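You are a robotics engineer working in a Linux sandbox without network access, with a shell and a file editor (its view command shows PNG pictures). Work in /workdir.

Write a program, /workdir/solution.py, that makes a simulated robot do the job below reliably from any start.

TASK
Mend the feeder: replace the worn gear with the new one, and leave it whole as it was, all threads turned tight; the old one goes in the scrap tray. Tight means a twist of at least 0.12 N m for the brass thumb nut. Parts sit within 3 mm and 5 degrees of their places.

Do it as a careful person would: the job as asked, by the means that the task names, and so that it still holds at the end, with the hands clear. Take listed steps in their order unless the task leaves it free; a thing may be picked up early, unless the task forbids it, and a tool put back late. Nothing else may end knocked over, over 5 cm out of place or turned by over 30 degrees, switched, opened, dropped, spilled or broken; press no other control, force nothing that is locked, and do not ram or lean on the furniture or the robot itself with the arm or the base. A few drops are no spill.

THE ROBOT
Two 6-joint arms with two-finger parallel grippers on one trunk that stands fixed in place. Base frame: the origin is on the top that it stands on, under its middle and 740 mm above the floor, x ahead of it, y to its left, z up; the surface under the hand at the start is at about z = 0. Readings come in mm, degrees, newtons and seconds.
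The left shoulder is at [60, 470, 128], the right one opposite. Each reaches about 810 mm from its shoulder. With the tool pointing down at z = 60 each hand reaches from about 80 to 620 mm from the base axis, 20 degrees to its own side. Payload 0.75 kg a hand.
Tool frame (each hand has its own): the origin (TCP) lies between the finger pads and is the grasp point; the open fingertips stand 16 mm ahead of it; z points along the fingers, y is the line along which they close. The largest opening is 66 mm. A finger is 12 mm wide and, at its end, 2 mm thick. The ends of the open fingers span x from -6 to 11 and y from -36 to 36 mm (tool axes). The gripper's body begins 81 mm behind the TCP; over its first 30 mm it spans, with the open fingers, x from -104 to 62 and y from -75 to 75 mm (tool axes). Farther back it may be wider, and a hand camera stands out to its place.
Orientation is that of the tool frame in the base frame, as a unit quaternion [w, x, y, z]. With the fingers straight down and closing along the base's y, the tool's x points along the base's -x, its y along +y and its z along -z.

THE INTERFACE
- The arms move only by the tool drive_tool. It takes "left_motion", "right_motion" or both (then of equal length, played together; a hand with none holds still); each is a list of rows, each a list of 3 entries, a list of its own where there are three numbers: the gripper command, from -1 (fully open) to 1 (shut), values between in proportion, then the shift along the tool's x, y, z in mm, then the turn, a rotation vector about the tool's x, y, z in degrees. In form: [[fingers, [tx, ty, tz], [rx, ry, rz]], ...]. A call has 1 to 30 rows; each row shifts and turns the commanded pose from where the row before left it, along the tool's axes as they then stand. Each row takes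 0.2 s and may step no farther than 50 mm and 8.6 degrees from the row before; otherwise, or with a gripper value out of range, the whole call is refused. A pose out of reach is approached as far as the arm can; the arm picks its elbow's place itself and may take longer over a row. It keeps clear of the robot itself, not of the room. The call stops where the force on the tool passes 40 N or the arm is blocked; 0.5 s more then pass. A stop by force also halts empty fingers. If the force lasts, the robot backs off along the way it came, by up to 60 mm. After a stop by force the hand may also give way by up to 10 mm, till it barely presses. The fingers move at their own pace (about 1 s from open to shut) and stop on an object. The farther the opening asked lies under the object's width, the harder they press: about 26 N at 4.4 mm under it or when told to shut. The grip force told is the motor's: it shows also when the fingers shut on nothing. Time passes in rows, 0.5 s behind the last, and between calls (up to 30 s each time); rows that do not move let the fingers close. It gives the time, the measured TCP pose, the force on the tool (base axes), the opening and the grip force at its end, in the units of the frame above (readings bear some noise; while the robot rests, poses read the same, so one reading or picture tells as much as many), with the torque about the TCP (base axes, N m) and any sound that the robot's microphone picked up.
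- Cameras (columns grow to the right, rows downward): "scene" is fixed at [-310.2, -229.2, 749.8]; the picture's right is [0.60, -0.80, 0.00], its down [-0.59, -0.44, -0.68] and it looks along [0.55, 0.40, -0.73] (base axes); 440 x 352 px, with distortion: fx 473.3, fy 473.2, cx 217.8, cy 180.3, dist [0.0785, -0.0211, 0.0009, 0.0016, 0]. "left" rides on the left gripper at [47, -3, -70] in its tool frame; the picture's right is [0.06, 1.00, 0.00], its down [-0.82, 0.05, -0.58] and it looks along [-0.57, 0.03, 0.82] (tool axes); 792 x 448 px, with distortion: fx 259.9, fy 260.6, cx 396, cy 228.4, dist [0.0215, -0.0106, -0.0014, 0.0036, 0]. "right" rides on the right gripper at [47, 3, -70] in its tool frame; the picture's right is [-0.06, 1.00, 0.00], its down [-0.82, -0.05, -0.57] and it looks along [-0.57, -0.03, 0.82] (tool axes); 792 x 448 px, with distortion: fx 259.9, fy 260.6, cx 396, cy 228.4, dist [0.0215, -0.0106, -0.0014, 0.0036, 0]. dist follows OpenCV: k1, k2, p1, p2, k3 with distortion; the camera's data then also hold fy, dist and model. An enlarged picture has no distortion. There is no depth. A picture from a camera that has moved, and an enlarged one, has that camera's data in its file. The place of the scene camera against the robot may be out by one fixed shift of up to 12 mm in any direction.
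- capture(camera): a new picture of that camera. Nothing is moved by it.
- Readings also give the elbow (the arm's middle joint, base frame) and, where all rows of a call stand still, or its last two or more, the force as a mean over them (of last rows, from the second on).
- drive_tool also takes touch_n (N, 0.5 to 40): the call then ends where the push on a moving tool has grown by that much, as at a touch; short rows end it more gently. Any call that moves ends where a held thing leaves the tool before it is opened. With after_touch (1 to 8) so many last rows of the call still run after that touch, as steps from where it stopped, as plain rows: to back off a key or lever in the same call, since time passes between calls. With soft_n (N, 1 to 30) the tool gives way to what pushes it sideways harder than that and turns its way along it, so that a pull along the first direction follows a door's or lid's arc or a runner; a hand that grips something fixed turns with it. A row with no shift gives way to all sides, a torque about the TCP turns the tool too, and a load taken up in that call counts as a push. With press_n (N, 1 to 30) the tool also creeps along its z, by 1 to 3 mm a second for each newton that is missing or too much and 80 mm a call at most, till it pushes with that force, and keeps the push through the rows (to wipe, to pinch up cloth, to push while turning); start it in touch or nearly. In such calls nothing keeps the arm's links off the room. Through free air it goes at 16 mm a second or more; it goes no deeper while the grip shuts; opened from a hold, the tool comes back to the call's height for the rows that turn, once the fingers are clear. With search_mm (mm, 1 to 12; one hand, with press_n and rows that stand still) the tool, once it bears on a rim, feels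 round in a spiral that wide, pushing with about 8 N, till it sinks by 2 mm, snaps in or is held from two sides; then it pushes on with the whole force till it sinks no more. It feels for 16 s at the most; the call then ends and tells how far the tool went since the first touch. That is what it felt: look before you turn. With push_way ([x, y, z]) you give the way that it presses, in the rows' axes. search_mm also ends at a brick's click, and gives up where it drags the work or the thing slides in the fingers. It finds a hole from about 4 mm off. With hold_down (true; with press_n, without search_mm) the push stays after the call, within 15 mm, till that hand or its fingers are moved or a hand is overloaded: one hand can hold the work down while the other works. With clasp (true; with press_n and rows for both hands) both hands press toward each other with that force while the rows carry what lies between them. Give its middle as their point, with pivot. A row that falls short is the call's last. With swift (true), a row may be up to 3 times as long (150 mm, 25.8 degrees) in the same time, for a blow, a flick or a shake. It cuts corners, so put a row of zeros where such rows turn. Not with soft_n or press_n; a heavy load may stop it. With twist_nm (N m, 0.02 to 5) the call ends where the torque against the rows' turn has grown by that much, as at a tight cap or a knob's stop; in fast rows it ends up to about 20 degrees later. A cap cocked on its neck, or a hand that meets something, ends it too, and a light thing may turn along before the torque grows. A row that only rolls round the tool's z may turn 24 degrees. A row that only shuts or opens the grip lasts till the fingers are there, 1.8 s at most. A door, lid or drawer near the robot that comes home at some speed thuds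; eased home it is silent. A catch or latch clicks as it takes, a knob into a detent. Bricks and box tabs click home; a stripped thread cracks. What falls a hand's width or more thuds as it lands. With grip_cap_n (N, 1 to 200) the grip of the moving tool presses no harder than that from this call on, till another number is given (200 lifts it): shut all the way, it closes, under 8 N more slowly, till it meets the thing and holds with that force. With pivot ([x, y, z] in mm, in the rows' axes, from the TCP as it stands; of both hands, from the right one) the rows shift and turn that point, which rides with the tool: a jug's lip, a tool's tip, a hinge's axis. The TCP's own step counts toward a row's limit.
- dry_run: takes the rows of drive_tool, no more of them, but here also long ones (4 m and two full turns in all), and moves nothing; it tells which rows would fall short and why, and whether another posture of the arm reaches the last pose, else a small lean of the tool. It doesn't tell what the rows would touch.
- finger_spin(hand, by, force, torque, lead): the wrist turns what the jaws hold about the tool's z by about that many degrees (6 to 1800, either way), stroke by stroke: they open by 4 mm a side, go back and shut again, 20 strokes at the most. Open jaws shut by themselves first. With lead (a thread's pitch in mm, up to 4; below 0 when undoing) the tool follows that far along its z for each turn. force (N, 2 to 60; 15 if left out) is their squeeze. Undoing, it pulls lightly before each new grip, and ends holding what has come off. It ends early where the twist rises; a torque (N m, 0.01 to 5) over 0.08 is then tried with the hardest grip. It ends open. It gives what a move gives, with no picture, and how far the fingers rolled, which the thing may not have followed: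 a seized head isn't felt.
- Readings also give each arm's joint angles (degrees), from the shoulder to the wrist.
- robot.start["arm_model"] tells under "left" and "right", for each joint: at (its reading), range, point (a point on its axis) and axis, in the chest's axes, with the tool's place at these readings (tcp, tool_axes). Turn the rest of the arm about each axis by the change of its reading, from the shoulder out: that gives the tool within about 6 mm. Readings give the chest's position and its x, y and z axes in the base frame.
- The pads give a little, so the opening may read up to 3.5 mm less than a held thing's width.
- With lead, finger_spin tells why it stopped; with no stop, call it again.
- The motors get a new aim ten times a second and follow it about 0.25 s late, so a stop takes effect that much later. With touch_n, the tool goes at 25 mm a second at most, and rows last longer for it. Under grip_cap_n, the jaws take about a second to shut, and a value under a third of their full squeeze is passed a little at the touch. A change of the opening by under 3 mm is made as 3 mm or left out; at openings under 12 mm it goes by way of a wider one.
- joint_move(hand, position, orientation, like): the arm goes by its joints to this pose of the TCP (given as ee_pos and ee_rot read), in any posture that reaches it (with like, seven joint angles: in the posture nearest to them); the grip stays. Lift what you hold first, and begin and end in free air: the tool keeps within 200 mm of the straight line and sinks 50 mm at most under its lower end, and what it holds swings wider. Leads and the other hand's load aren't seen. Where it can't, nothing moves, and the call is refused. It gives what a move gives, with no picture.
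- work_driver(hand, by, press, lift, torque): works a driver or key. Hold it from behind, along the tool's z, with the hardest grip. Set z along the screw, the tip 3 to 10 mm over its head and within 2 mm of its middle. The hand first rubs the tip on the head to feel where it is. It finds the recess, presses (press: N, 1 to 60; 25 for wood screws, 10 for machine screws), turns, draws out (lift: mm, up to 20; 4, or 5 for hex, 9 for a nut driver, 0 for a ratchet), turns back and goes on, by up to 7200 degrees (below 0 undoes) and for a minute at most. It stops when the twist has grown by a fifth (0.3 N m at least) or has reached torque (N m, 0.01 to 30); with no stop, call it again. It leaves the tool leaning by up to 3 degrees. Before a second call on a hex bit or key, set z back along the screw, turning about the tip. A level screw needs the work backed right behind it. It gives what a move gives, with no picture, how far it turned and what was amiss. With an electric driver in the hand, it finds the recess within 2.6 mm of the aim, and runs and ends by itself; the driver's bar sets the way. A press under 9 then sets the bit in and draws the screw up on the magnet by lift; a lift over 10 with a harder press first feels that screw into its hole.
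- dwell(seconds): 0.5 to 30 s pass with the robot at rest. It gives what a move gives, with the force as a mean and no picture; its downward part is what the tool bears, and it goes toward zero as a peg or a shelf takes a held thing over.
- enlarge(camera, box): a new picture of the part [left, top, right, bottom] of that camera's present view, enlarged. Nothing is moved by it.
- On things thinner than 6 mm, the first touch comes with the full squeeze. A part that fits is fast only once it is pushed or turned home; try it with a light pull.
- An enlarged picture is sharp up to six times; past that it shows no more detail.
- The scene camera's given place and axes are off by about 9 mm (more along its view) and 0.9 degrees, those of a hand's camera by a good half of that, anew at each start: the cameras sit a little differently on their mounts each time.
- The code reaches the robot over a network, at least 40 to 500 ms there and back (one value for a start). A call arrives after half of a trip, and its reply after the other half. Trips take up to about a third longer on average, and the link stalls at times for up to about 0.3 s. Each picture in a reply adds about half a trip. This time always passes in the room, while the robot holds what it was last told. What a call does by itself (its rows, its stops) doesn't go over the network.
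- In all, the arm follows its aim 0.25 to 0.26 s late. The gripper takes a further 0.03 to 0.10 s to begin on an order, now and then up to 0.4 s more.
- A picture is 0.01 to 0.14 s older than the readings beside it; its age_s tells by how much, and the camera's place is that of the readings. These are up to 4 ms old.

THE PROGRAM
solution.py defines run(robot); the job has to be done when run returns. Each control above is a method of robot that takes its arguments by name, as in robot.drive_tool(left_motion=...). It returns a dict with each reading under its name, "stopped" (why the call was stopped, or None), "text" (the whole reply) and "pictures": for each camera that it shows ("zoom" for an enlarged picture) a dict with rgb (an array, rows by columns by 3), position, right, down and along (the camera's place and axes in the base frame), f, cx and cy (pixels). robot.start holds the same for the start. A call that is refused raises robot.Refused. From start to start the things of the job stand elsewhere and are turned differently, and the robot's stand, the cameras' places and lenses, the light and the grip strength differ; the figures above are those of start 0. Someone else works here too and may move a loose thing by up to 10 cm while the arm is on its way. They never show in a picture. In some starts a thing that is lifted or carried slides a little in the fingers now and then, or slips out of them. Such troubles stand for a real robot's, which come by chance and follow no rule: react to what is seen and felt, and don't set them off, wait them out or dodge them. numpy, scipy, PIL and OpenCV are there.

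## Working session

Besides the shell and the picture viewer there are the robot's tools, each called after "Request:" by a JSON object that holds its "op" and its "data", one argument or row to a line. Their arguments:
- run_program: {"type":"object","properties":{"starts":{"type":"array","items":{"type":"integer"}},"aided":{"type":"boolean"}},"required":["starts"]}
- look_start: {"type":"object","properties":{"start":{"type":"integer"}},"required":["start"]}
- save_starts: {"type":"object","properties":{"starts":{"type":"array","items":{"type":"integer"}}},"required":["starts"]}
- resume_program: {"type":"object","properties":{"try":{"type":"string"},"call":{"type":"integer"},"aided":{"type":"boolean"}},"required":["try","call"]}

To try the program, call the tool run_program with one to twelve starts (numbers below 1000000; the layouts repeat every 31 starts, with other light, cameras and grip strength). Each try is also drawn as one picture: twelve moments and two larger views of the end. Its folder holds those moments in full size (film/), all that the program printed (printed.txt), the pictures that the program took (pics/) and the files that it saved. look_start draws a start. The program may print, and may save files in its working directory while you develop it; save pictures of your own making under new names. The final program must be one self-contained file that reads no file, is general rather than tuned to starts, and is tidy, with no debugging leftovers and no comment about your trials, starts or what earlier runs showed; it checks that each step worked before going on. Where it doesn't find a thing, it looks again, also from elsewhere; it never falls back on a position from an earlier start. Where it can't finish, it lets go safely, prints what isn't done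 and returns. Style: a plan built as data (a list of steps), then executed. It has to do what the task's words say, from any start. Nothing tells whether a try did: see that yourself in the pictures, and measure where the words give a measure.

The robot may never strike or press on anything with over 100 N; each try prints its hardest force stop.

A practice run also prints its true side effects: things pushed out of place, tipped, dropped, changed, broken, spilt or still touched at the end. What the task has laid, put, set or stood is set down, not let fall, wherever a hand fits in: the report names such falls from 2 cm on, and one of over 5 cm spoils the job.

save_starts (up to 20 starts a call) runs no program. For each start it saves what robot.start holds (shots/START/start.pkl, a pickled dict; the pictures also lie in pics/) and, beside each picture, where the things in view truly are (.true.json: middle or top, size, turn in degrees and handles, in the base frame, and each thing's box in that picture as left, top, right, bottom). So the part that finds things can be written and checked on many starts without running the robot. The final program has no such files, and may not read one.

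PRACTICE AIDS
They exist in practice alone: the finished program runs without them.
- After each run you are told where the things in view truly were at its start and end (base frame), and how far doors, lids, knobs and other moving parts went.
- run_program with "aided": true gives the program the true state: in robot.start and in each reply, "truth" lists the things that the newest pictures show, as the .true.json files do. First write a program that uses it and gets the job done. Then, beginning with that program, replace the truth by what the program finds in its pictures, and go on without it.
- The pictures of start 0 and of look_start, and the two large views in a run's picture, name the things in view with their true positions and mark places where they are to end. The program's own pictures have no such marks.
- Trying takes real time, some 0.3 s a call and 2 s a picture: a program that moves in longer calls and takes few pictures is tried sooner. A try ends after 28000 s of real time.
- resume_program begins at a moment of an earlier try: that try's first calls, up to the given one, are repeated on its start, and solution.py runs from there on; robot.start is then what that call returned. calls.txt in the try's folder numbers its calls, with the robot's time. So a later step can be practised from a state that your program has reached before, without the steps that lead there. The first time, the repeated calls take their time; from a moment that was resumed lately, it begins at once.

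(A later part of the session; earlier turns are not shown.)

```bash
cd /workdir; cat src/a_geom.py src/b_shape.py src/b_things.py
```

```text
from functools import lru_cache

import cv2
import numpy as np
from scipy.spatial.transform import Rotation
DEBUG = print


# ---------------------------------------------------------------- geometry (mm, degrees)

def frame(pos=(0, 0, 0), rot=None):
    T = np.eye(4)
    T[:3, 3] = pos
    if rot is not None:
        T[:3, :3] = rot
    return T


def shift(x=0.0, y=0.0, z=0.0):
    return frame((x, y, z))


def turn(x=0.0, y=0.0, z=0.0):
    return frame(rot=Rotation.from_rotvec([x, y, z], degrees=True).as_matrix())


def inv(T):
    return frame(-T[:3, :3].T @ T[:3, 3], T[:3, :3].T)


def apply(T, points):
    return np.asarray(points, float) @ T[:3, :3].T + T[:3, 3]


def rotvec(T):
    return Rotation.from_matrix(T[:3, :3]).as_rotvec(degrees=True)


def twist(T):
    """A small pose as six numbers: shift, then turn."""
    return np.r_[T[:3, 3], rotvec(T)]


def untwist(v):
    return shift(*v[:3]) @ turn(*v[3:])


def heading(T):
    return np.degrees(np.arctan2(T[1, 0], T[0, 0]))


def level(T, z):
    return shift(T[0, 3], T[1, 3], z) @ turn(z=heading(T))


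def lean(T):
    """Angle between a pose's z axis and the z axis of the frame that it is given in."""
    return np.degrees(np.arccos(np.clip(T[2, 2], -1, 1)))


def wrap(angle, period=360.0):
    return (angle + period / 2) % period - period / 2


def unit(v):
    return v / (np.linalg.norm(v, axis=-1, keepdims=True) + 1e-12)


def norm(v):
    return float(np.linalg.norm(v))


def apart(a, b):
    """Distance between two poses as seen from above."""
    return norm(a[:2, 3] - b[:2, 3])


DOWN = turn(y=180)


def plumb(tool):
    """The nearest pose of a tool that points straight down."""
    return level(tool @ DOWN, tool[2, 3]) @ DOWN


# ---------------------------------------------------------------- shapes of the things

# Each material with the colours in which it may show; "rest" is whatever lies behind.
COLOURS = {
    "rest": [(130, 137, 143), (215, 175, 125)],
    "black": [(50, 50, 55)],
    "finger": [(28, 26, 25)],
    "teal": [(35, 115, 110)],
    "orange": [(200, 95, 50)],
    "red": [(175, 45, 42)],
    "wood": [(215, 175, 125)],
    "grey": [(85, 85, 88), (175, 175, 180)],
    "worn": [(60, 55, 52), (140, 132, 125)],
    "steel": [(70, 70, 70), (200, 200, 200)],
    "white": [(215, 212, 205)],
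    "brass": [(150, 110, 30), (255, 250, 215)],
    "hole": [(35, 24, 10)],
}
MATERIALS = list(COLOURS)


def circle(radius, x=0.0, y=0.0, n=32):
    a = (np.arange(n) + 0.5) * 2 * np.pi / n
    return np.c_[x + radius * np.cos(a), y + radius * np.sin(a)]


def oblong(x0, x1, y0, y1, corner=0.0, n=3):
    """Outline of a rectangle whose corners are rounded in n straight pieces."""
    if corner <= 0:
        return np.array([[x1, y1], [x0, y1], [x0, y0], [x1, y0]], float)
    centres = oblong(x0 + corner, x1 - corner, y0 + corner, y1 - corner)
    return np.array([c + corner * np.array([np.cos(a), np.sin(a)]) for k, c in enumerate(centres)
                     for a in (k + np.arange(n + 1) / n) * np.pi / 2])


class Solid:
    """A convex solid between two anticlockwise outlines, grown by a rounding radius."""

    def __init__(self, material, low, high, rounding=0.0, weight=1.0, crease=False, foot=True):
        self.material = MATERIALS.index(material)
        self.low, self.high, self.rounding = low, high, rounding
        self.weight, self.crease, self.foot = weight, crease, foot
        following = np.roll(low, -1, 0), np.roll(high, -1, 0)
        self.sides = unit(np.cross(following[0] - high, following[1] - low))
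        self.up = unit(np.cross(high, following[1]).sum(0))
        self.normals = np.vstack([self.sides, self.up, -self.up])
        self.offsets = (self.normals @ np.vstack([low, high]).T).max(1) + 0.8 * rounding

    def edges(self):
        """Each edge as its two ends, its two faces' normals, and whether it shows as a crease."""
        for i, side in enumerate(self.sides):
            k = (i + 1) % len(self.sides)
            yield self.high[i], self.high[k], side, self.up, self.crease
            yield self.low[i], self.high[i], side, self.sides[i - 1], False
            if self.foot:
                yield self.low[i], self.low[k], side, -self.up, self.crease


def prism(material, outline, z0, z1, pose=np.eye(4), **options):
    low, high = (apply(pose, np.c_[outline, np.full(len(outline), z)]) for z in (z0, z1))
    return Solid(material, low, high, **options)


def block(material, x0, x1, y0, y1, z0, z1, r=0.0, **options):
    return prism(material, oblong(x0 + r, x1 - r, y0 + r, y1 - r), z0 + r, z1 - r, rounding=r, **options)


def cone(material, r0, r1, z0, z1, x=0.0, y=0.0, n=16, **options):
    low, high = (np.c_[circle(r, x, y, n), np.full(n, z)] for r, z in ((r0, z0), (r1, z1)))
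    return Solid(material, low, high, **options)


class Shape:
    """A rigid thing: solids, the rims of its bores as (x, y, z, radius, up or down), and points along all edges."""

    def __init__(self, solids, bores=(), spacing=1.0):
        self.solids = solids
        rows = []
        for index, solid in enumerate(solids):
            for a, b, n0, n1, crease in solid.edges() if solid.weight else ():
                count = max(1, round(norm(b - a) / spacing))
                rows += [np.r_[a + (b - a) * (k + 0.5) / count, unit(b - a), n0, n1,
                               solid.rounding, solid.weight, solid.material, index, crease]
                         for k in range(count)]
        for x, y, z, radius, way in bores:
            rows += [np.r_[x + radius * c, y + radius * s, z, -s, c, 0, -c, -s, 0, 0, 0, way,
                           0, 1, solids[0].material, -1, 2] for c, s in circle(1, n=24)]
        rows = np.array(rows)
        for index, solid in enumerate(solids):
            buried = (rows[:, :3] @ solid.normals.T < solid.offsets + 0.01).all(1)
            rows = rows[~(buried & (rows[:, 14] == solid.material) & (rows[:, 15] != index) & (rows[:, 16] != 2))]
        self.points, self.tangents, self.n0, self.n1 = np.split(rows[:, :12], 4, axis=1)
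        self.rounding, self.weight = rows[:, 12], rows[:, 13]
        self.material, self.index, self.kind = rows[:, 14:].astype(int).T
        self.corners = np.vstack([np.vstack([s.low, s.high]) for s in solids])
        self.size = np.ptp(self.corners, axis=0).max()
        self.middle = (self.corners.min(0) + self.corners.max(0)) / 2
        self.bound = np.linalg.norm(self.corners - self.middle, axis=1).max() + 2

    def distance(self, points):
        """How far at least all the points stay outside the shape."""
        return min((points @ solid.normals.T - solid.offsets).max(1).min() for solid in self.solids)

    def hit(self, eye, rays):
        """Depth and material at which rays from the eye first meet the shape (inf and 0 for a miss)."""
        depth, material = np.full(len(rays), np.inf), np.zeros(len(rays), int)
        if np.linalg.norm(np.cross(unit(rays), self.middle - eye), axis=1).min(initial=np.inf) > self.bound:
            return depth, material
        for solid in self.solids:
            slope = rays @ solid.normals.T
            slope[np.abs(slope) < 1e-9] = 1e-9
            t = (solid.offsets - solid.normals @ eye) / slope
            enter, leave = np.where(slope < 0, t, 0).max(1), np.where(slope > 0, t, np.inf).min(1)
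            nearer = (enter < leave) & (enter < depth)
            depth[nearer], material[nearer] = enter[nearer], solid.material
        return depth, material


def rim(x0, x1, y0, y1, z, spacing=15):
    """Points round a level rectangle."""
    corners = oblong(x0, x1, y0, y1)
    points = np.vstack([np.linspace(a, b, int(norm(b - a) / spacing) + 2) for a, b in zip(corners, np.roll(corners, 1, 0))])
    return np.c_[points, np.full(len(points), z)]


def lying(shape, orientation):
    """The pose in which a shape, so turned, lies with its middle over the origin."""
    pose = frame(rot=orientation[:3, :3]) @ shift(*-shape.middle)
    return shift(z=-apply(pose, shape.corners)[:, 2].min()) @ pose


def joined(shapes):
    """One shape from (shape, pose) pairs."""
    return Shape([Solid(MATERIALS[s.material], apply(T, s.low), apply(T, s.high), s.rounding, s.weight, s.crease, s.foot)
                  for shape, T in shapes for s in shape.solids], spacing=2)


# The feeder's frame: origin on the table under the shaft, x along the cover towards the lever.
# A part's frame: origin at the foot of its bore (the cover: between its bores), axes as when fitted.

def feeder_shape():
    solids = [block("black", -55.3, 55.3, -45.25, 45.25, 0, 10.4, 1.5, foot=False),
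              prism("teal", oblong(-43, 43, -29, 29, 6), 52, 58),
              block("teal", -29, 29, -15, 15, 14, 52, weight=0),
              block("teal", -47, 47, -15, 15, 10, 14, weight=0),
              block("teal", 28, 34, -25, -17, 58, 66.5, weight=0)]
    for x, y, top in ((0, 0, 72.1), (20, 19, 77.3)):
        solids += [prism("teal", circle(2.5, x, y, 8), 58, top - 1, weight=0),
                   prism("steel", circle(1.8, x, y, 16), top - 0.2, top)]
    for side in (1, -1):
        outward = shift(8, 0, 63.4) @ turn(x=-90 * side)
        solids += [block("teal", 3.2, 12.4, *sorted([12.5 * side, 29 * side]), 58, 67.8, 0.7),
                   prism("brass", circle(4, n=6), 29, 33, outward, weight=0),
                   prism("white", circle(1.8, n=16), 33, 43.1, outward),
                   prism("teal", circle(6, 35 * side), 58, 80.2, crease=True),
                   prism("steel", circle(3, 35 * side, n=16), 80, 90.5),
                   cone("steel", 3, 2.05, 90.5, 92.4, 35 * side, crease=True)]
    return Shape(solids)


@lru_cache
def finger_shape(opening):
    """The ends of both fingers in the tool's frame."""
    root = np.array([[17.25, 22.1, -30], [-12.35, 22.1, -30], [-18.45, 4.5, -30], [17.25, 4.5, -30]])
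    tip = np.array([[8.05, 1.8, 16.1], [-1.85, 1.8, 16.1], [-1.85, 0, 16.1], [8.05, 0, 16.1]])
    root, tip = root + [0, opening / 2, 0], tip + [0, opening / 2, 0]
    return Shape([Solid("finger", root, tip, foot=False),
                  Solid("finger", (root * [1, -1, 1])[::-1], (tip * [1, -1, 1])[::-1], foot=False)], spacing=0.6)


@lru_cache
def finger_points(opening):
    """Points all over both fingers in the tool's frame."""
    heights = [-81, -30, 16.1]
    bounds = [[-25, -18.5, -1.9], [25, 17.3, 8.1], [4.5, 4.5, 0], [42, 22.1, 1.8]]
    points = np.vstack([rim(*(np.interp(z, heights, bound) for bound in bounds), z, 6) for z in np.arange(16.1, -81, -5)])
    points = points + [0, opening / 2, 0]
    return np.vstack([points, points * [1, -1, 1]])


BODY = np.vstack([rim(-35, 35, -75, 75, -81), rim(-104, 62, -25, 25, -81), rim(35, 62, -21, 21, -60),
                  rim(-35, 35, -35, 35, -200)])
HAND = np.vstack([BODY, rim(-19, 17, -38, 38, -30)])


def nut_shape(wheel):
    return Shape(wheel + [prism("brass", circle(7.4), 0, 5, crease=True)],
                 [(0, 0, 14, 3.3, 1), (0, 0, 0, 3.95, -1)], spacing=0.5)


def gear_shape(material):
    return Shape([cone(material, 8.0, 7.65, 0, 14, n=32, crease=True)],
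                 [(0, 0, 14, 2.7, 1), (0, 0, 0, 2.7, -1)], spacing=0.5)


FEEDER = feeder_shape()
TRAY = Shape([prism("red", oblong(-55, 55, -45, 45, 8), 0, 22)], spacing=2)
TRAY_WALLS = Shape([block("red", *sides, 0, 22) for sides in
                    ((-55, -49, -43, 43), (49, 55, -43, 43), (-53, 53, -45, -39), (-53, 53, 39, 45))], spacing=10)
NUT = nut_shape([prism("brass", circle(12.1), 5, 14, crease=True)])
FLUTED_NUT = nut_shape([prism("brass", circle(12.45, n=6), 5, 14, turn(z=15 * k), crease=True) for k in range(4)])
COVER = Shape([prism("grey", oblong(-43, 43, -15, 15, 6.2, 2), 0, 6), block("grey", -13, 13, -7, 7, 4, 18, 1.5)],
              [(x, 0, z, 3.56, way) for x in (35, -35) for z, way in ((6, 1), (0, -1))])
LEVER = Shape([prism("orange", oblong(-6, 6, -63, 7, 4), 0, 20), prism("orange", oblong(-16, 0, -26, -12, 3), 15, 20),
               prism("steel", circle(2.35, -3.6, -19, 16), 20, 20.3),
               prism("steel", circle(5.5, -3.6, -19, 16), 3, 8, weight=0)],
              [(0, 0, 20, 2.9, 1), (0, 0, 0, 2.9, -1)])

# Some parts have much the same outline either way up. Each mark gives the height about which the part flips, the end
# that bears it (1 top, -1 foot, 0 neither), and how much more the brightness ripples along its lines than along even ones.
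ARC = circle(7.8, n=240)[np.arange(-37, 37)]
TEETH = (7, 0, 1, [np.c_[ARC, np.full(len(ARC), z)] for z in (3.5, 4.25, 5)],
         [np.c_[ARC, np.full(len(ARC), z)] for z in (9, 9.75, 10.5)])
BOSS = (9.5, -1, 5, [np.linspace((x, 5.4 * side, 0), (x, 8.8 * side, 0), 25) for x in (-1, 0, 1) for side in (1, -1)],
        [np.linspace((-1.7, y * side, 0), (1.7, y * side, 0), 25) for y in (5.3, 5.8, 9) for side in (1, -1)])
KNOB = (3, 1, 2.5, [np.linspace((x, -11, 17), (x, 11, 17), 60) for x in (-8, -4, 0, 4, 8)],
        [np.linspace((x, -11, 6), (x, 11, 6), 60) for x in (-25, -23, 23, 25)])
```

```bash
cd /workdir; cat src/c_view.py src/d_arm.py
```

```text
# ---------------------------------------------------------------- fitting shapes to pictures

def tone(rgb):
    """Brightness and two colour contrasts, whose differences hardly depend on the light."""
    log = np.log(np.asarray(rgb, np.float32) + 14)
    return np.stack([log.mean(-1) * 0.6, log[..., 0] - log[..., 1], log[..., 1] - log[..., 2]], -1)


def expected_steps():
    """For each inner and outer material, the ways in which the tone may step across their edge."""
    steps = np.zeros((len(MATERIALS), len(MATERIALS), 4, 3), np.float32)
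    for i, inner in enumerate(COLOURS.values()):
        for k, outer in enumerate(COLOURS.values()):
            ways = [unit(tone(b) - tone(a)) for a in inner for b in outer] if i != k else [(1, 0, 0), (-1, 0, 0)]
            steps[i, k] = (ways * 4)[:4]
    return steps


STEPS = expected_steps()


class View:
    """A picture without distortion. Poses of things in it are given in the camera's frame."""

    def __init__(self, picture):
        self.rgb = picture["rgb"]
        self.f, self.centre = picture["f"], np.array([picture["cx"], picture["cy"]])
        if picture.get("dist") is not None:
            cx, cy = self.centre
            lens = np.array([[self.f, 0, cx], [0, picture["fy"], cy], [0, 0, 1]])
            ideal = np.array([[self.f, 0, cx], [0, self.f, cy], [0, 0, 1]])
            self.rgb = cv2.undistort(self.rgb, lens, np.array(picture["dist"], float), None, ideal)
        axes = np.array([picture["right"], picture["down"], picture["along"]]).T
        self.pose = frame(picture["position"], Rotation.from_matrix(axes).as_matrix())
        self.size = np.array(self.rgb.shape[1::-1])
        self.smooth = cv2.GaussianBlur(self.rgb.astype(np.float32), (0, 0), 0.9)
        self.coarse = {}

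    def project(self, points):
        return self.f * points[..., :2] / np.maximum(points[..., 2:], 1.0) + self.centre

    def rays(self, pixels):
        flat = (np.asarray(pixels, float) - self.centre) / self.f
        return np.concatenate([flat, np.ones_like(flat[..., :1])], -1)

    def inside(self, pixels, margin=0):
        return ((pixels >= margin) & (pixels <= self.size - 1 - margin)).all(-1)

    def colours(self, pixels):
        pixels = np.asarray(pixels, np.float32)
        return cv2.remap(self.smooth, pixels[..., 0], pixels[..., 1], cv2.INTER_LINEAR, None, cv2.BORDER_REPLICATE)

    def ripple(self, lines, pose):
        """How much the brightness varies along most of these lines on a thing."""
        light = tone(self.colours(self.project(apply(pose, lines))))[..., 0]
        return np.percentile(np.abs(light - cv2.blur(light, (11, 1))).mean(1), 30)

    def cast(self, pixels, things):
        """Depth and material of what the (shape, pose) pairs show at these pixels."""
        rays = self.rays(pixels)
        depth, material = np.full(len(rays), np.inf), np.zeros(len(rays), int)
        for shape, pose in things:
            d, m = shape.hit(inv(pose)[:3, 3], rays @ pose[:3, :3])
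            material[d < depth] = m[d < depth]
            depth = np.minimum(d, depth)
        return depth, material

    def outline(self, shape, pose, others=()):
        """The shape's edge points that should show, each with its normal, tone steps and weight."""
        sight = unit(inv(pose)[:3, 3] - shape.points)
        facing0, facing1 = (sight * shape.n0).sum(1), (sight * shape.n1).sum(1)
        contour = (facing0 * facing1 < 0) & (shape.kind != 2)
        crease = (shape.kind == 1) & (facing0 > 0.1) & (facing1 > 0.1)
        keep = np.flatnonzero(contour | crease | ((shape.kind == 2) & (facing1 > 0.3)))
        outward = unit(np.cross(shape.tangents[keep], sight[keep]))
        away = shape.n0[keep] + contour[keep, None] * shape.n1[keep]
        outward *= np.sign((outward * away).sum(1))[:, None]
        points = shape.points[keep] + outward * shape.rounding[keep, None]
        seen = apply(pose, points)
        pixels = self.project(seen)
        ahead = unit(self.project(apply(pose, points + 0.1 * shape.tangents[keep])) - pixels)
        normals = ahead[:, ::-1] * [1, -1]
        normals *= np.sign(((self.project(apply(pose, points + 0.1 * outward)) - pixels) * normals).sum(1))[:, None]
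        gap = np.maximum(2.5, 0.45 * self.f / seen[:, 2:] * (0.8 + shape.rounding[keep, None] / 2))
        depth, material = self.cast(np.vstack([pixels - gap * normals, pixels + gap * normals]),
                                    [(shape, pose), *others])
        (inner_depth, outer_depth), (inner, outer) = np.split(depth, 2), np.split(material, 2)
        own, line = shape.material[keep], contour[keep]
        good = self.inside(pixels, 5) & (seen[:, 2] > 10) & (inner == own) & (inner_depth > seen[:, 2] - 6)
        good &= np.where(line, (outer != own) & (outer_depth > seen[:, 2] - 0.5), outer == own)
        outer = np.where(shape.kind[keep] == 2, MATERIALS.index("hole"), outer)
        slant = np.sqrt(1 - (shape.tangents[keep] * sight[keep]).sum(1) ** 2)
        weights = shape.weight[keep] * slant * np.where(crease[keep], 0.5, 1.0)
        return points[good], normals[good], STEPS[own[good], outer[good]], weights[good], keep[good]

    def find_edges(self, pixels, normals, steps, reach):
        """Offset along each normal of the likeliest edge within reach, and how clear it is (0 to 1)."""
        n = int(np.ceil(reach)) + 4
        offsets = np.arange(-n, n + 1)
        line = pixels[:, None] + offsets[None, :, None] * normals[:, None]
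        side = 1.5 * (normals[:, ::-1] * [1, -1])[:, None]
        profile = (self.colours(line - side) + self.colours(line) + self.colours(line + side)) / 3
        tones = tone(profile)
        change = tones[:, 2:] - tones[:, :-2]
        size = np.linalg.norm(change, axis=-1) + 1e-6
        along = np.einsum("nkc,nwc->nkw", change, steps).max(-1).clip(0)
        score = along * along / size
        peak = np.zeros(score.shape, bool)
        peak[:, 3:-3] = ((score >= np.roll(score, 1, 1)) & (score >= np.roll(score, -1, 1)))[:, 3:-3]
        merit = peak * score / (score + 0.12) * np.exp(-0.5 * (offsets[1:-1] / reach) ** 2)
        rows, best = np.arange(len(pixels)), merit.argmax(1).clip(3, 2 * n - 5)
        window = profile[rows[:, None], best[:, None] + np.arange(-2, 5)]
        rise = np.einsum("nkc,nc->nk", np.diff(window, axis=1), unit(window[:, 5] - window[:, 1])).clip(0)
        rise = (rise - 0.3 * rise.max(1, keepdims=True)).clip(0) + 1e-6
        found = offsets[best + 1] + rise @ np.arange(-2.5, 3) / rise.sum(1)
        return found, (peak[rows, best] * (score[rows, best] - 0.015) / 0.05).clip(0, 1)

    def fit(self, shape, pose, spread, others=(), reaches=(12, 8, 5, 3, 2.5), prior=None, about=np.eye(4)):
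        """Refine a pose to the edges; spread says how far off it may be along and about the axes of "about".

        Returns the pose, the share of the outline that lies on edges, and the pose's covariance."""
        prior = pose if prior is None else prior
        carry = np.kron(np.eye(2), about[:3, :3].T)
        carry[:3, 3:] = np.radians(about[:3, :3].T @ np.cross(np.eye(3), about[:3, 3]).T)
        stiffness = carry.T @ np.diag(1 / np.asarray(spread, float) ** 2) @ carry
        share, information = 0.0, stiffness
        for reach in reaches:
            points, normals, steps, weights, _ = self.outline(shape, pose, others)
            if len(points) < 8:
                return pose, 0.0, np.linalg.inv(stiffness)
            pixels = self.project(apply(pose, points))
            found, clear = self.find_edges(pixels, normals, steps, reach)
            targets = pixels + found[:, None] * normals
            for width in np.geomspace(reach * 0.6, max(0.7, reach * 0.2), 5):
                seen = apply(pose, points)
                misses = ((targets - self.project(seen)) * normals).sum(1)
                pull = np.c_[normals, -(normals * seen[:, :2]).sum(1) / seen[:, 2]] * self.f / seen[:, 2:]
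                pull = pull @ pose[:3, :3]
                jacobian = np.c_[pull, np.radians(np.cross(points, pull))]
                trust = weights * clear / (1 + (misses / width) ** 2) ** 2 / (2.5 * width) ** 2
                information = jacobian.T @ (jacobian * trust[:, None]) + stiffness
                gradient = jacobian.T @ (trust * misses) + stiffness @ twist(inv(pose) @ prior)
                pose = pose @ untwist(np.linalg.solve(information, gradient))
            share = float((weights * (clear > 0.3) * (np.abs(misses) < 1.5)).sum() / weights.sum())
        return pose, share, np.linalg.inv(information)

    def edge_map(self, cell, sector, ways):
        """On a coarse grid, how clearly (0 to 255) the tone steps in one of these ways towards one of 16 directions."""
        if cell not in self.coarse:
            tones = cv2.GaussianBlur(tone(self.smooth), (0, 0), 0.6 * cell)[::cell, ::cell]
            self.coarse[cell] = np.gradient(tones, axis=(1, 0))
        key = cell, sector, ways.tobytes()
        if key not in self.coarse:
            dx, dy = self.coarse[cell]
            c, s = np.float32([np.cos(sector * np.pi / 8), np.sin(sector * np.pi / 8)])
            across = np.max(cv2.split(cv2.transform(c * dx + s * dy, ways)), 0)
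            lengthwise = np.sqrt(cv2.transform((c * dy - s * dx) ** 2, np.ones((1, 3))))
            self.coarse[key] = (2550 * (across - 0.7 * lengthwise)).clip(0, 255).astype(np.uint8)
        return self.coarse[key]

    def sweep(self, shape, poses, reach, others=(), cell=3):
        """Try each pose at all shifts in the picture up to reach; gives (score, pose), best first."""
        n, results = int(reach / cell) + 1, []
        for pose in poses:
            points, normals, steps, weights, _ = self.outline(shape, pose, others)
            if len(points) < 8:
                continue
            stride = max(1, len(points) // 150)
            cells = np.round(self.project(apply(pose, points)) / cell).astype(int)
            sectors = np.round(np.arctan2(normals[:, 1], normals[:, 0]) * 8 / np.pi).astype(int) % 16
            votes = np.zeros((2 * n + 1, 2 * n + 1), np.float32)
            for (u, v), sector, ways, weight in zip(*(a[::stride] for a in (cells, sectors, steps, weights))):
                window = self.edge_map(cell, sector, ways)[max(0, v - n):v + n + 1, max(0, u - n):u + n + 1]
                top, left = max(0, n - v), max(0, n - u)
                votes[top:top + window.shape[0], left:left + window.shape[1]] += np.float32(weight / 255) * window
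            v, u = np.unravel_index(votes.argmax(), votes.shape)
            middle = apply(pose, points).mean(0)
            moved = self.rays(self.project(middle) + cell * (np.array([u, v]) - n)) * middle[2]
            results.append((votes[v, u] / weights[::stride].sum(), shift(*(moved - middle)) @ pose))
        return sorted(results, key=lambda r: -r[0])

    def locate(self, shape, guesses, slack, spread, others=(), about=np.eye(4), keep=2):
        """The best fit from guesses that may be off by slack (mm) across the line of sight."""
        scale = self.f / max(30, apply(guesses[0], shape.middle)[2])
        cell = int(np.clip(scale * shape.size / 70, 2, 6))
        starts = [pose for _, pose in self.sweep(shape, guesses, slack * scale, others, cell)[:keep]]
        reaches = [*np.geomspace(4 * cell, 3, 4), 2.5]
        fits = [self.fit(shape, pose, spread, others, reaches, about=about) for pose in starts or guesses[:1]]
        return max(fits, key=lambda fit: fit[1])


# ---------------------------------------------------------------- one arm

JOINTS = [0, 1, 3, 4, 5, 6]          # the readings list a seventh joint that does not move
WIDEST = 66.0
EMPTY = 3.0                          # fingers that shut this far hold nothing
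FINGERTIP = 16.1
FULL_GRIP = 200


class Trouble(Exception):
    """A step did not work out."""


class Lost(Trouble):
    """A thing is not where it was thought to be."""

    def __init__(self, thing, how="is not to be seen"):
        super().__init__(f"the {thing.name} {how}")
        self.thing = thing


class Arm:
    """Kinematics and closed-loop motion. Poses are the tool's true ones, as far as the camera has told."""

    def __init__(self, robot, side):
        self.robot, self.side = robot, side
        self.sign = 1 if side == "left" else -1
        model = robot.start["arm_model"][side]
        self.zero, self.stops, self.pivots, self.axes = (
            np.array(model[key], float)[JOINTS] for key in ("at", "range", "point", "axis"))
        self.axes = unit(self.axes)
        self.limits = self.stops + [4, -4]
        self.limits[2:5, 0], self.limits[3, 1] = (30, -100, 18), 100     # the elbow and the wrist stay bent one way
        self.chest = shift(*robot.start["chest position"])
        tool = Rotation.from_matrix(np.array(model["tool_axes"]).T).as_matrix()
        self.tool = frame(robot.start[side + "_ee_pos"] - self.chest[:3, 3], tool)
        self.shoulder = apply(self.chest, self.pivots[1])
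        self.lens = View(robot.start["pictures"][side])
        self.camera = inv(self.chest @ self.tool) @ self.lens.pose       # in the tool's frame
        self.bias = np.zeros(6)                                          # true minus read joint angles
        self.bias_spread = np.array([1.0, 1.0, 1.5, 2.5, 2.5, 1.5])
        self.friction = np.array([0.1, 0.6, 0.4, 0.15, 0.15, 0.15])      # half width of the dead band at 400 mm
        self.slack = np.zeros(6)                                         # where the aim lies in that band
        self.sag = np.zeros(6)                                           # aim minus reading in the band's middle
        self.asked, self.held, self.table_tint = WIDEST, None, np.zeros(2)
        self.read(robot.start)
        self.aim = self.joints.copy()

    def forward(self, joints):
        """The tool's pose at these joint angles, and its motion (mm, degrees) per degree of each."""
        T, axes, pivots = self.chest, [], []
        turns = Rotation.from_rotvec(self.axes * (joints - self.zero)[:, None], degrees=True).as_matrix()
        for axis, pivot, R in zip(self.axes, self.pivots, turns):
            axes.append(T[:3, :3] @ axis)
            pivots.append(apply(T, pivot))
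            T = T @ frame(pivot - R @ pivot, R)
        T, axes = T @ self.tool, np.array(axes)
        return T, np.vstack([np.radians(np.cross(axes, T[:3, 3] - pivots)).T, axes.T])

    @staticmethod
    def gap(goal, pose):
        return np.r_[goal[:3, 3] - pose[:3, 3], rotvec(goal @ inv(pose))]

    def inverse(self, goal, joints):
        """Joint angles near the given ones that reach the goal, or None."""
        for _ in range(30):
            pose, jacobian = self.forward(joints)
            step = np.linalg.lstsq(jacobian, self.gap(goal, pose), rcond=None)[0]
            joints = joints + step * min(1, 25 / (np.abs(step[:5]).max() + 1e-9))
            if np.abs(step).max() < 1e-2:
                return joints
        return None

    def posture(self, goal):
        """Joint angles within their ranges that reach the goal with the elbow up, or None."""
        way = goal[:3, 3] - self.shoulder
        joints = np.array([np.degrees(np.arctan2(-self.sign * way[1], way[0])), 15, 85, 0, 80, 0])
        joints[5] = -self.sign * heading(inv(self.forward(joints)[0]) @ goal)
        joints = self.inverse(goal, joints)
        if joints is None:
            return None
        joints[5] = wrap(joints[5])
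        return joints if self.within(self.limits, joints) else None

    def within(self, limits, joints):
        return np.abs(np.clip(joints - self.bias, *limits.T) - (joints - self.bias)).max() < 1

    def read(self, reply):
        w, x, y, z = reply[self.side + "_ee_rot"]
        told = frame(reply[self.side + "_ee_pos"], Rotation.from_quat([x, y, z, w]).as_matrix())
        joints = np.array(reply[self.side + "_joint angles"])[JOINTS]
        pose, jacobian = self.forward(joints)
        self.joints = joints + np.linalg.lstsq(np.vstack([jacobian, np.eye(6)]),
                                               np.r_[self.gap(told, pose), np.zeros(6)], rcond=None)[0]
        self.opening = reply[self.side + "_grip_width"]
        self.push = reply[self.side + "_force"][2]
        self.torque = told[:3, 2] @ reply[self.side + "_wrist_torque"]

    @property
    def pose(self):
        return self.forward(self.joints + self.bias)[0]

    @property
    def eye(self):
        return self.pose @ self.camera

    @property
    def load(self):
        """The shoulder's friction grows with the arm's extension."""
        return np.array([1, norm(self.pose[:2, 3] - self.shoulder[:2]) / 400, 1, 1, 1, 1])

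    @property
    def play(self):
        return self.friction * self.load

    def above(self, goal, height, way=np.eye(3)[2]):
        """The goal raised by that height, or by as much of it as the arm reaches."""
        while height > 0 and self.posture(shift(*(height * way)) @ goal) is None:
            height -= 5
        return shift(*(max(0, height) * way)) @ goal

    def short_of(self, goal, distance):
        return self.above(goal, distance, -goal[:3, 2])

    def send(self, steps, aim, **options):
        """Play rows that end at this aim. Returns why the robot stopped early, if it did."""
        rows = [[1 - 2 * self.asked / WIDEST, step[:3], step[3:]] for step in np.round(steps, 4).tolist()]
        joints = self.joints
        reply = self.robot.drive_tool(**{self.side + "_motion": rows}, **options)
        self.read(reply)
        self.slack = np.clip(self.slack + (aim - self.aim) - (self.joints - joints), -self.play, self.play)
        self.aim = aim.copy()
        if reply["stopped"]:
            DEBUG("    STOPPED", reply["stopped"], self.pose[:3, 3])
            self.aim, self.slack = self.joints.copy(), np.zeros(6)
        if self.held and self.opening < EMPTY:
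            thing, self.held = self.held, None
            thing.put(None, thing.pose)
            raise Lost(thing, "slipped out of the fingers")
        return reply["stopped"]

    def drive(self, aims, **options):
        """Play joint aims, one a row where a row can go that far."""
        path, steps = [self.aim], []
        for aim in aims:
            last = path[-1]
            whole = twist(inv(self.forward(last)[0]) @ self.forward(aim)[0])
            count = int(max(norm(whole[:3]) / 48, norm(whole[3:]) / 8.3)) + 1
            path += [last + (aim - last) * (k + 1) / count for k in range(count)]
        poses = [self.forward(aim)[0] for aim in path]
        steps = [twist(inv(a) @ b) for a, b in zip(poses, poses[1:])]
        for first in range(0, len(steps), 30):
            stopped = self.send(steps[first:first + 30], path[min(first + 30, len(steps))], **options)
            if stopped:
                return stopped
        return None

    def follow(self, path, **options):
        """Drive along read joint angles; each aim leads its joint by the friction's dead band."""
        aims, slack, previous, play = [], self.slack, self.joints, self.play
        for joints in path:
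            change = joints - previous
            slack = slack + (np.sign(change) * play - slack) * (np.abs(change) / 0.12).clip(0, 1)
            aims.append(joints + (self.aim - self.joints) + (slack - self.slack))
            previous = joints
        return self.drive(aims, **options)

    def leg(self, joints, goal, speed):
        """Joint angles along the straight way to a goal, the wrist rolling whichever way round it can."""
        begin = self.forward(joints)[0]
        way, change = goal[:3, 3] - begin[:3, 3], inv(begin) @ goal
        tilt = lean(change) * unit(np.cross([0, 0, 1], change[:3, 2]))
        nearest = heading(inv(turn(*tilt)) @ change)
        far = norm(way) > 50 or abs(nearest) > 10
        for spin in (nearest, nearest - 360 * np.sign(nearest))[:1 + far]:
            count, path = int(np.ceil(max(norm(way) / speed, norm([*tilt, spin]) / 7.5, 1))), [joints]
            for k in np.arange(1, count + 1) / count:
                path.append(self.inverse(shift(*(k * way)) @ begin @ turn(*(k * tilt)) @ turn(z=k * spin), path[-1]))
                if path[-1] is None or not self.within(self.stops, path[-1]):
                    break
            else:
                return path[1:]
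        raise Trouble("a place is out of reach")

    def line(self, goals, speed):
        """Read joint angles along straight ways through the goals, at up to speed mm a row."""
        path = [self.joints + self.bias]
        for goal in goals:
            path += self.leg(path[-1], goal, speed)
        return [joints - self.bias for joints in path[1:]]

    def move(self, *goals, speed=30.0):
        if self.follow(self.line(goals, speed)):
            raise Trouble(f"the {self.side} arm met something on its way")

    def rise(self, height, speed=6.0):
        self.move(shift(z=height) @ self.pose, speed=speed)

    def nod(self, depth):
        """Sink by the shoulder alone, which leaves the sticking joints of the wrist at rest."""
        drop = -self.forward(self.joints + self.bias)[1][2, 1]
        return self.follow([self.joints + [0, depth / drop, 0, 0, 0, 0]])

    def lower(self, depth, force=5.0, step=2.0):
        """Go down by that depth, or until something bears the hand with that force. True at a touch."""
        floor, free, short = self.pose[2, 3] - depth, None, 0.0
        while self.pose[2, 3] > floor:
            height = self.pose[2, 3]
            if self.nod(step) if depth < 12 else self.follow(self.line([shift(z=-step) @ self.pose], step)):
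                return True
            sunk = height - self.pose[2, 3]
            short = max(0.0, short + step - sunk) if sunk < step / 2 else 0.0
            free = min(self.push, 6.0) if free is None else free
            DEBUG("    lower", self.pose[:3, 3], self.push)
            if (short > 0 and self.push > max(free, 2.0) + force) or self.push > free + 3 * force or short > 14:
                return True
        return False

    def ease(self):
        """Take back the load that the joints have taken up since the tool was last settled in free air."""
        self.drive([self.joints + self.sag] * 2)
        self.slack = np.zeros(6)

    def settle(self, goal, point=(0, 0, 12), across=0.8, along=2.0, tilt=1.0, tries=10):
        """Nudge the tool until its point is at the goal's; small errors are left to the light joints."""
        start = self.aim - self.joints
        for attempt in range(tries + 1):
            pose, jacobian = self.forward(self.joints + self.bias)
            miss = self.gap(goal @ shift(*point), pose @ shift(*point))
            good = norm(miss[:2]) < across and abs(miss[2]) < along and norm(miss[3:]) < tilt
            blocked = (np.abs(self.aim - self.joints - start) > 2 * self.play + 1.0).any()
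            if good or blocked or attempt == tries:
                self.sag = self.sag if blocked else self.aim - self.joints - self.slack
                DEBUG("    settle", attempt, "blocked" * int(blocked), miss) if not good else 0
                return miss
            jacobian[:3] += np.radians(np.cross(jacobian[3:].T, pose[:3, :3] @ point)).T
            care = np.array([4 / across, 4 / across, 1.5 / along, 1 / tilt, 1 / tilt, 2 / tilt])
            effort = np.diag([0.5, 4, 2, 1, 0.5, 0.5])
            for frozen in ([1, 2], [1], []):
                free = [j for j in range(6) if j not in frozen]
                step = np.zeros(6)
                step[free] = np.linalg.lstsq(np.vstack([jacobian * care[:, None], 0.3 * effort])[:, free],
                                             np.r_[miss * care, np.zeros(6)], rcond=None)[0]
                left = miss - jacobian @ step
                if abs(left[2]) < 0.8 * along and norm(left[3:]) < 0.7 * tilt:
                    break
            self.follow([self.joints + step] * 2)

    def roll(self, degrees, step=24.0, **options):
        """Turn the wrist alone, clockwise as seen from behind the tool."""
        count = int(abs(degrees) / (step + 1e-6)) + 1
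        for rows in np.array_split(np.full(count, degrees / count), (count + 29) // 30):
            aim = self.aim - [0, 0, 0, 0, 0, self.sign * rows.sum()]
            stopped = self.send([[0, 0, 0, 0, 0, angle] for angle in rows], aim, **options)
            if stopped:
                return stopped
        return None

    def grip(self, opening, force=FULL_GRIP):
        """Open or shut the fingers and wait until they stand still."""
        self.asked, self.held = opening, None
        self.drive([self.aim], grip_cap_n=force)

    def measure_friction(self):
        """Rock the joints to and fro in free air to find their dead bands."""
        middle, swing, lags = self.aim.copy(), np.array([1.0, 2.0, -2.0, 1.5, 1.5, 1.5]), []
        for way in (1, -1, 1, -1, 1):
            self.drive([self.aim + (middle + way * swing - self.aim) * k / 3 for k in (1, 2, 3, 3)])
            lags.append(way * np.sign(swing) * (self.aim - self.joints))
        self.friction = np.clip(0.9 * np.mean(lags[1:], 0) / self.load, 0.05, [0.3, 1.0, 0.9, 0.4, 0.4, 0.3])
        self.slack = np.sign(swing) * self.play
        DEBUG("friction", self.friction)
```

```bash
cd /workdir; cat src/e_see.py
```

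```text
# ---------------------------------------------------------------- the things and where they are

PADS = shift(2.7, 0, 12.6)           # the middle of the fingers' ends in the tool's frame


class Rest:
    """A way for a thing to lie: turned by spin, then tipped by an angle about the x axis of its place.

    The pads take it at a point where it is so wide. To tip it back they close along that axis or, with the hand at
    a given slant, across it; a small thing can be shifted from any side. Each grip comes with the hand's orientation
    for setting it down."""

    def __init__(self, shape, angle, point=None, width=0, spin=0, across=None):
        self.angle, self.width, self.pose = angle, width, lying(shape, turn(x=angle) @ turn(z=spin))
        self.centre = apply(self.pose, shape.middle)
        self.grips = []
        tipping = (90, 270) if across is None else (0, 180)
        for yaw in () if point is None else range(0, 360, 30) if angle % 180 and shape.size < 30 else tipping:
            for pitch in (-33, -16, 0, 16, 32, 44):
                hand = turn(x=across or 0) @ turn(z=yaw) @ DOWN @ turn(y=pitch)
                grip = inv(self.pose) @ shift(*apply(self.pose, point)) @ hand @ inv(PADS)
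                backs = np.linspace(angle, 0, angle // 2 + 1) if yaw in tipping else [0]
                releases = [turn(x=-back) @ hand for back in backs]
                clear = [release for release in releases
                         if apply(lying(shape, release @ inv(grip)) @ grip, BODY)[:, 2].min() > 12]
                if clear and apply(self.pose @ grip, BODY)[:, 2].min() > 18:
                    self.grips.append((grip, clear[0]))


class Thing:
    """A thing rides on the feeder, on an arm or on nothing; local is its pose on that."""

    def __init__(self, name, shape, colour=None, period=360, seat=None, grip=None, pinch=0.0, peg=0.0,
                 rests=((0,),), mark=None):
        self.name, self.shape, self.colour, self.mark = name, shape, colour, mark
        self.period = period            # it looks the same after this turn; 0 if it is round
        self.seat = seat                # its place in the feeder
        self.grip = grip                # the tool's pose on it
        self.pinch = pinch              # the opening that is read when it is held
        self.peg = peg                  # height over its seat at which it meets its peg
        self.rests = [Rest(shape, *rest) for rest in rests]
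        self.distinct = [rest for rest in self.rests if not (mark and rest.angle == 180)]     # by their outlines
        self.middle = shape.middle
        self.radius = np.linalg.norm((shape.corners - self.middle)[:, :2], axis=1).max()
        self.on, self.local = None, None
        self.release = None             # if it was taken up tumbled, the hand's orientation for setting it down
        self.failed_grips = []          # poses from which the hand has missed it
        self.farther = 0.0              # how much farther from the camera it is in the hand than it looks

    @property
    def pose(self):
        return self.local if self.on is None else self.on.pose @ self.local

    @property
    def centre(self):
        return self.pose @ shift(*self.middle)

    @property
    def spot(self):
        """The point under its middle on which it lies."""
        return np.r_[self.centre[:2, 3], apply(self.pose, self.shape.corners)[:, 2].min()]

    @property
    def stance(self):
        """The pose that it is to be given on a place while it is still held."""
        return np.eye(4) if self.release is None else lying(self.shape, self.release @ self.local)

    def put(self, on, pose):
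        self.on, self.local = on, pose if on is None else inv(on.pose) @ pose

    def rest_in(self, pose):
        return min(self.rests, key=lambda rest: lean(pose @ inv(rest.pose)))

    def trued(self, pose):
        """A measured pose, made level if it nearly is."""
        rest = self.rest_in(pose)
        place = pose @ inv(rest.pose)
        return level(place, place[2, 3]) @ rest.pose if lean(place) < 7 else pose

    def grips(self, pose):
        """The proper ways to hold it where it stands, in its own frame."""
        free = self.shape is NUT or not self.period and pose[2, 3] < 30
        pads = shift(x=0 if self.shape is NUT else -PADS[0, 3])
        return [self.grip @ turn(z=spin) @ pads for spin in range(0, 360, 30 if free else 180)]

    def makeshifts(self, rest):
        """Other ways to take it up, each with the hand's orientation for setting it down again."""
        spins = range(0, 180, 180 if self.period or rest.angle % 180 else 30)
        return [(turn(z=spin) @ grip, release) for grip, release in rest.grips for spin in spins]


def make_things():
    gear = dict(period=0, seat=shift(z=58), grip=shift(z=21.5) @ turn(z=90) @ DOWN, pinch=14.7, peg=14.1)
    gear_rests = [(0, (0, 0, 9), 16), (90, (0, 0, 7), 16), (180, (0, 0, 5), 16)]
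    nut = dict(period=0, grip=shift(z=23) @ DOWN, pinch=23.3, peg=6.4, mark=BOSS,
               rests=[(0, (0, 0, 11), 24), (43, (0, 0, 10), 24), (90, (0, 0, 9.5), 24), (180, (0, 0, 6.5), 24)])
    lever = dict(seat=shift(20, 19, 58), grip=shift(0, -2.5, 29) @ turn(z=90) @ DOWN, pinch=11.1, peg=19.3,
                 rests=[(0, (0, -42, 15), 12), (57, (2, -42, 11.5), 23, 90, 10), (90, (-12.5, -19, 17.5), 14, -90),
                        (180, (0, -42, 4), 12, -90, 0)])
    cover = dict(period=180, seat=shift(z=80), grip=shift(z=25.5) @ DOWN, pinch=12.8, peg=12.4,
                 rests=[(0, (0, 0, 14), 14, 90), (124, (25, 8, 3), 6, 0, 34), (180, (0, 0, 2), 30, 0, 0)])
    return [Thing("feeder", FEEDER, "teal"),
            Thing("scrap tray", TRAY, "red", 180),
            Thing("new gear", gear_shape("brass"), **gear, rests=gear_rests, mark=TEETH),
            Thing("worn gear", gear_shape("worn"), **gear, rests=gear_rests[:2]),
            Thing("lever", LEVER, "orange", **lever),
            Thing("cover", COVER, **cover, mark=KNOB),
            Thing("first nut", NUT, seat=shift(35, 0, 86), **nut),
            Thing("second nut", NUT, seat=shift(-35, 0, 86), **nut)]


class Shot:
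    """An enlarged picture with the posture from which it was taken."""

    def __init__(self, arm, box):
        self.arm, self.joints, self.fingers = arm, arm.joints, finger_shape(round(arm.opening * 2) / 2)
        self.view = View(arm.robot.enlarge(camera=arm.side, box=box)["pictures"]["zoom"])

    @classmethod
    def of(cls, arm, points, margin):
        """A shot that shows these points of the base frame with a margin (mm) round them."""
        lens, seen = arm.lens, apply(inv(arm.eye), points)
        pixels, rim = lens.project(seen), margin * lens.f / max(30, seen[:, 2].mean())
        low, high = np.clip(pixels.min(0) - rim, 0, lens.size), np.clip(pixels.max(0) + rim, 0, lens.size)
        half = lens.size / 2 * np.clip(((high - low) / lens.size).max(), 1 / 6, 0.98)
        middle = np.clip((low + high) / 2, half, lens.size - half)
        return cls(arm, np.r_[middle - half, middle + half].round().astype(int).tolist())

    @property
    def eye(self):
        return self.arm.forward(self.joints + self.arm.bias)[0] @ self.arm.camera

    def ground(self, pixels, z):
        """Where the rays through these pixels come down to the height z."""
        eye = self.eye
        rays = self.view.rays(pixels) @ eye[:3, :3].T
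        return eye[:3, 3] + rays * (z - eye[2, 3]) / rays[..., 2:]

    def table_tint(self):
        """Colour contrasts of the bare table, which is the commonest pale thing in an overview."""
        tones = tone(self.view.smooth[::4, ::4]).reshape(-1, 3)
        pale = (tones[:, 0] > 0.6 * np.log(75)) & (tones[:, 1:].sum(1) < 0.12) & (tones[:, 1] > -0.4)
        return np.median(tones[pale, 1:], 0) if pale.any() else np.zeros(2)

    def spots(self, thing):
        """Places at which something of about the thing's colour or size stands out."""
        view = self.view
        scale = view.f / self.eye[2, 3] / 4
        small = cv2.resize(view.rgb, None, fx=0.25, fy=0.25, interpolation=cv2.INTER_AREA)
        if thing.colour:
            tints = tone(small)[..., 1:] - self.table_tint()
            wanted = tone(COLOURS[thing.colour][0])[1:]
            strength = (np.linalg.norm(tints, axis=-1) > 0.3 * norm(wanted)) & (unit(tints) @ unit(wanted) > 0.93)
        else:
            calm = cv2.medianBlur(small, int(scale * 20) * 2 + 1)
            strength = (np.linalg.norm(tone(small) - tone(calm), axis=-1) / 0.25).clip(0, 1)
        strength = cv2.GaussianBlur(strength.astype(np.float32), (0, 0), 0.45 * thing.radius * scale)
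        reach = int(0.7 * thing.radius * scale) * 2 + 1
        rows, columns = np.nonzero((strength >= cv2.dilate(strength, np.ones((reach, reach)))) & (strength > (0.02 if thing.colour else 0.1)))
        pixels = np.c_[columns, rows][np.argsort(-strength[rows, columns])] * 4 + 1.5
        return self.ground(pixels, thing.middle[2])


class Chart:
    """Where the table top has been seen bare."""
    CELL = 4.0

    def __init__(self):
        x, y = np.meshgrid(np.arange(-60, 380, self.CELL), np.arange(-480, 481, self.CELL), indexing="ij")
        self.points = np.stack([x, y, 0 * x], -1)
        self.bare = np.zeros(x.shape, bool)

    def note(self, shot, things):
        view = shot.view
        seen = apply(inv(shot.eye), self.points)
        pixels = view.project(seen)
        shown = view.inside(pixels, 2) & (seen[..., 2] > 10)
        for nudge in 8 * circle(1, n=4):
            shown[shown] = np.isinf(view.cast(pixels[shown] + nudge, things)[0])
        shown = cv2.erode(shown.astype(np.uint8), np.ones((3, 3))) > 0
        tones = tone(view.colours(pixels))
        step = np.linalg.norm(cv2.morphologyEx(tones, cv2.MORPH_GRADIENT, np.ones((2, 2))), axis=-1)
        bare = (np.linalg.norm(tones[..., 1:] - shot.arm.table_tint, axis=-1) < 0.2) & (step < 0.09)
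        self.bare[shown] = bare[shown]

    def cells(self, points):
        index = np.round((points[..., :2] - self.points[0, 0, :2]) / self.CELL).astype(int)
        return tuple(np.moveaxis(index.clip(0, np.array(self.bare.shape) - 1), -1, 0))

    def room(self, taken):
        """For each cell, how far the bare table reaches round it, short of the taken points."""
        bare = np.pad(self.bare[1:-1, 1:-1], 1).astype(np.uint8)
        bare[self.cells(taken)] = 0
        return cv2.distanceTransform(bare, cv2.DIST_L2, 5) * self.CELL

    def front(self, y, least):
        """The x at which the bare table ends ahead, at each y."""
        x = self.points[:, 0, 0]
        ends = x[(~self.bare & (x >= least)[:, None] | (x == x[-1])[:, None]).argmax(0)]
        return np.interp(y, self.points[0, :, 1], ends)


def sharpen(view, shape, fit, spread, others, about):
    """A nut is found by its round outline, and then measured by its flutes."""
    if shape is not NUT:
        return fit
    fits = [view.fit(FLUTED_NUT, fit[0] @ turn(z=angle), [*spread[:5], 4], others, (8, 5, 3, 2.5), about=about)
            for angle in (-5, 0, 5)]
    return max([fit] + fits, key=lambda fit: fit[1])


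def right_way_up(view, thing, seen):
    """Of a pose and its flipped twin, the one that agrees with the thing's mark."""
    height, end, ratio, rippled, even = thing.mark
    flip = shift(z=height) @ turn(y=180) @ shift(z=-height)
    if end and abs(unit(inv(seen)[:3, 3])[2]) < 0.7:
        return seen
    if end * inv(seen)[2, 3] < 0:
        seen = seen @ flip
    x, y, _ = inv(seen)[:3, 3]
    facing = seen if thing.period else seen @ turn(z=np.degrees(np.arctan2(y, x)))
    DEBUG("  mark", view.ripple(rippled, facing) / view.ripple(even, facing))
    return seen if view.ripple(rippled, facing) > ratio * view.ripple(even, facing) else seen @ flip


def recede(seen, thing, distance):
    """A pose in a camera's frame, moved away along the line of sight to the thing's top."""
    return shift(*(distance * unit(apply(seen, thing.middle * [1, 1, 2])))) @ seen


def calibrate_camera(arm):
    """Find where the camera sits on the hand from the outline of the open fingers."""
    given = inv(arm.camera)
    shot = Shot.of(arm, apply(arm.pose, [[0, -45, 16], [0, 45, 16], [0, 0, -20]]), 11)
    guesses = shot.view.sweep(shot.fingers, [shift(z=d) @ given for d in range(-21, 22, 3)], 150)[:5]
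    tool, share, _ = max((shot.view.fit(shot.fingers, guess, [8, 8, 8, 0.3, 0.3, 0.3], prior=given)
                          for _, guess in guesses), key=lambda fit: fit[1])
    DEBUG("calib", share, twist(inv(tool) @ given), KEEP(shot, None, None))
    if share > 0.6:
        arm.camera = inv(tool)
    return share > 0.85


def learn_bias(arm, seen, covariance):
    """A thing that stands level on the table tells how the joints' readings are off."""
    pose = arm.eye @ seen
    tool, jacobian = arm.forward(arm.joints + arm.bias)
    jacobian[:3] += np.radians(np.cross(jacobian[3:].T, pose[:3, 3] - tool[:3, 3])).T
    miss, rows = Arm.gap(level(pose, 0), pose)[2:5], jacobian[2:5]
    axes = np.kron(np.eye(2), pose[:3, :3])
    noise = (axes @ covariance @ axes.T)[2:5, 2:5]
    spread = np.diag(arm.bias_spread ** 2)
    arm.bias = arm.bias + spread @ rows.T @ np.linalg.solve(rows @ spread @ rows.T + noise, miss)
    arm.bias_spread = np.maximum(0.5 * arm.bias_spread, [0.3, 0.3, 0.4, 0.5, 0.5, 0.3])
```

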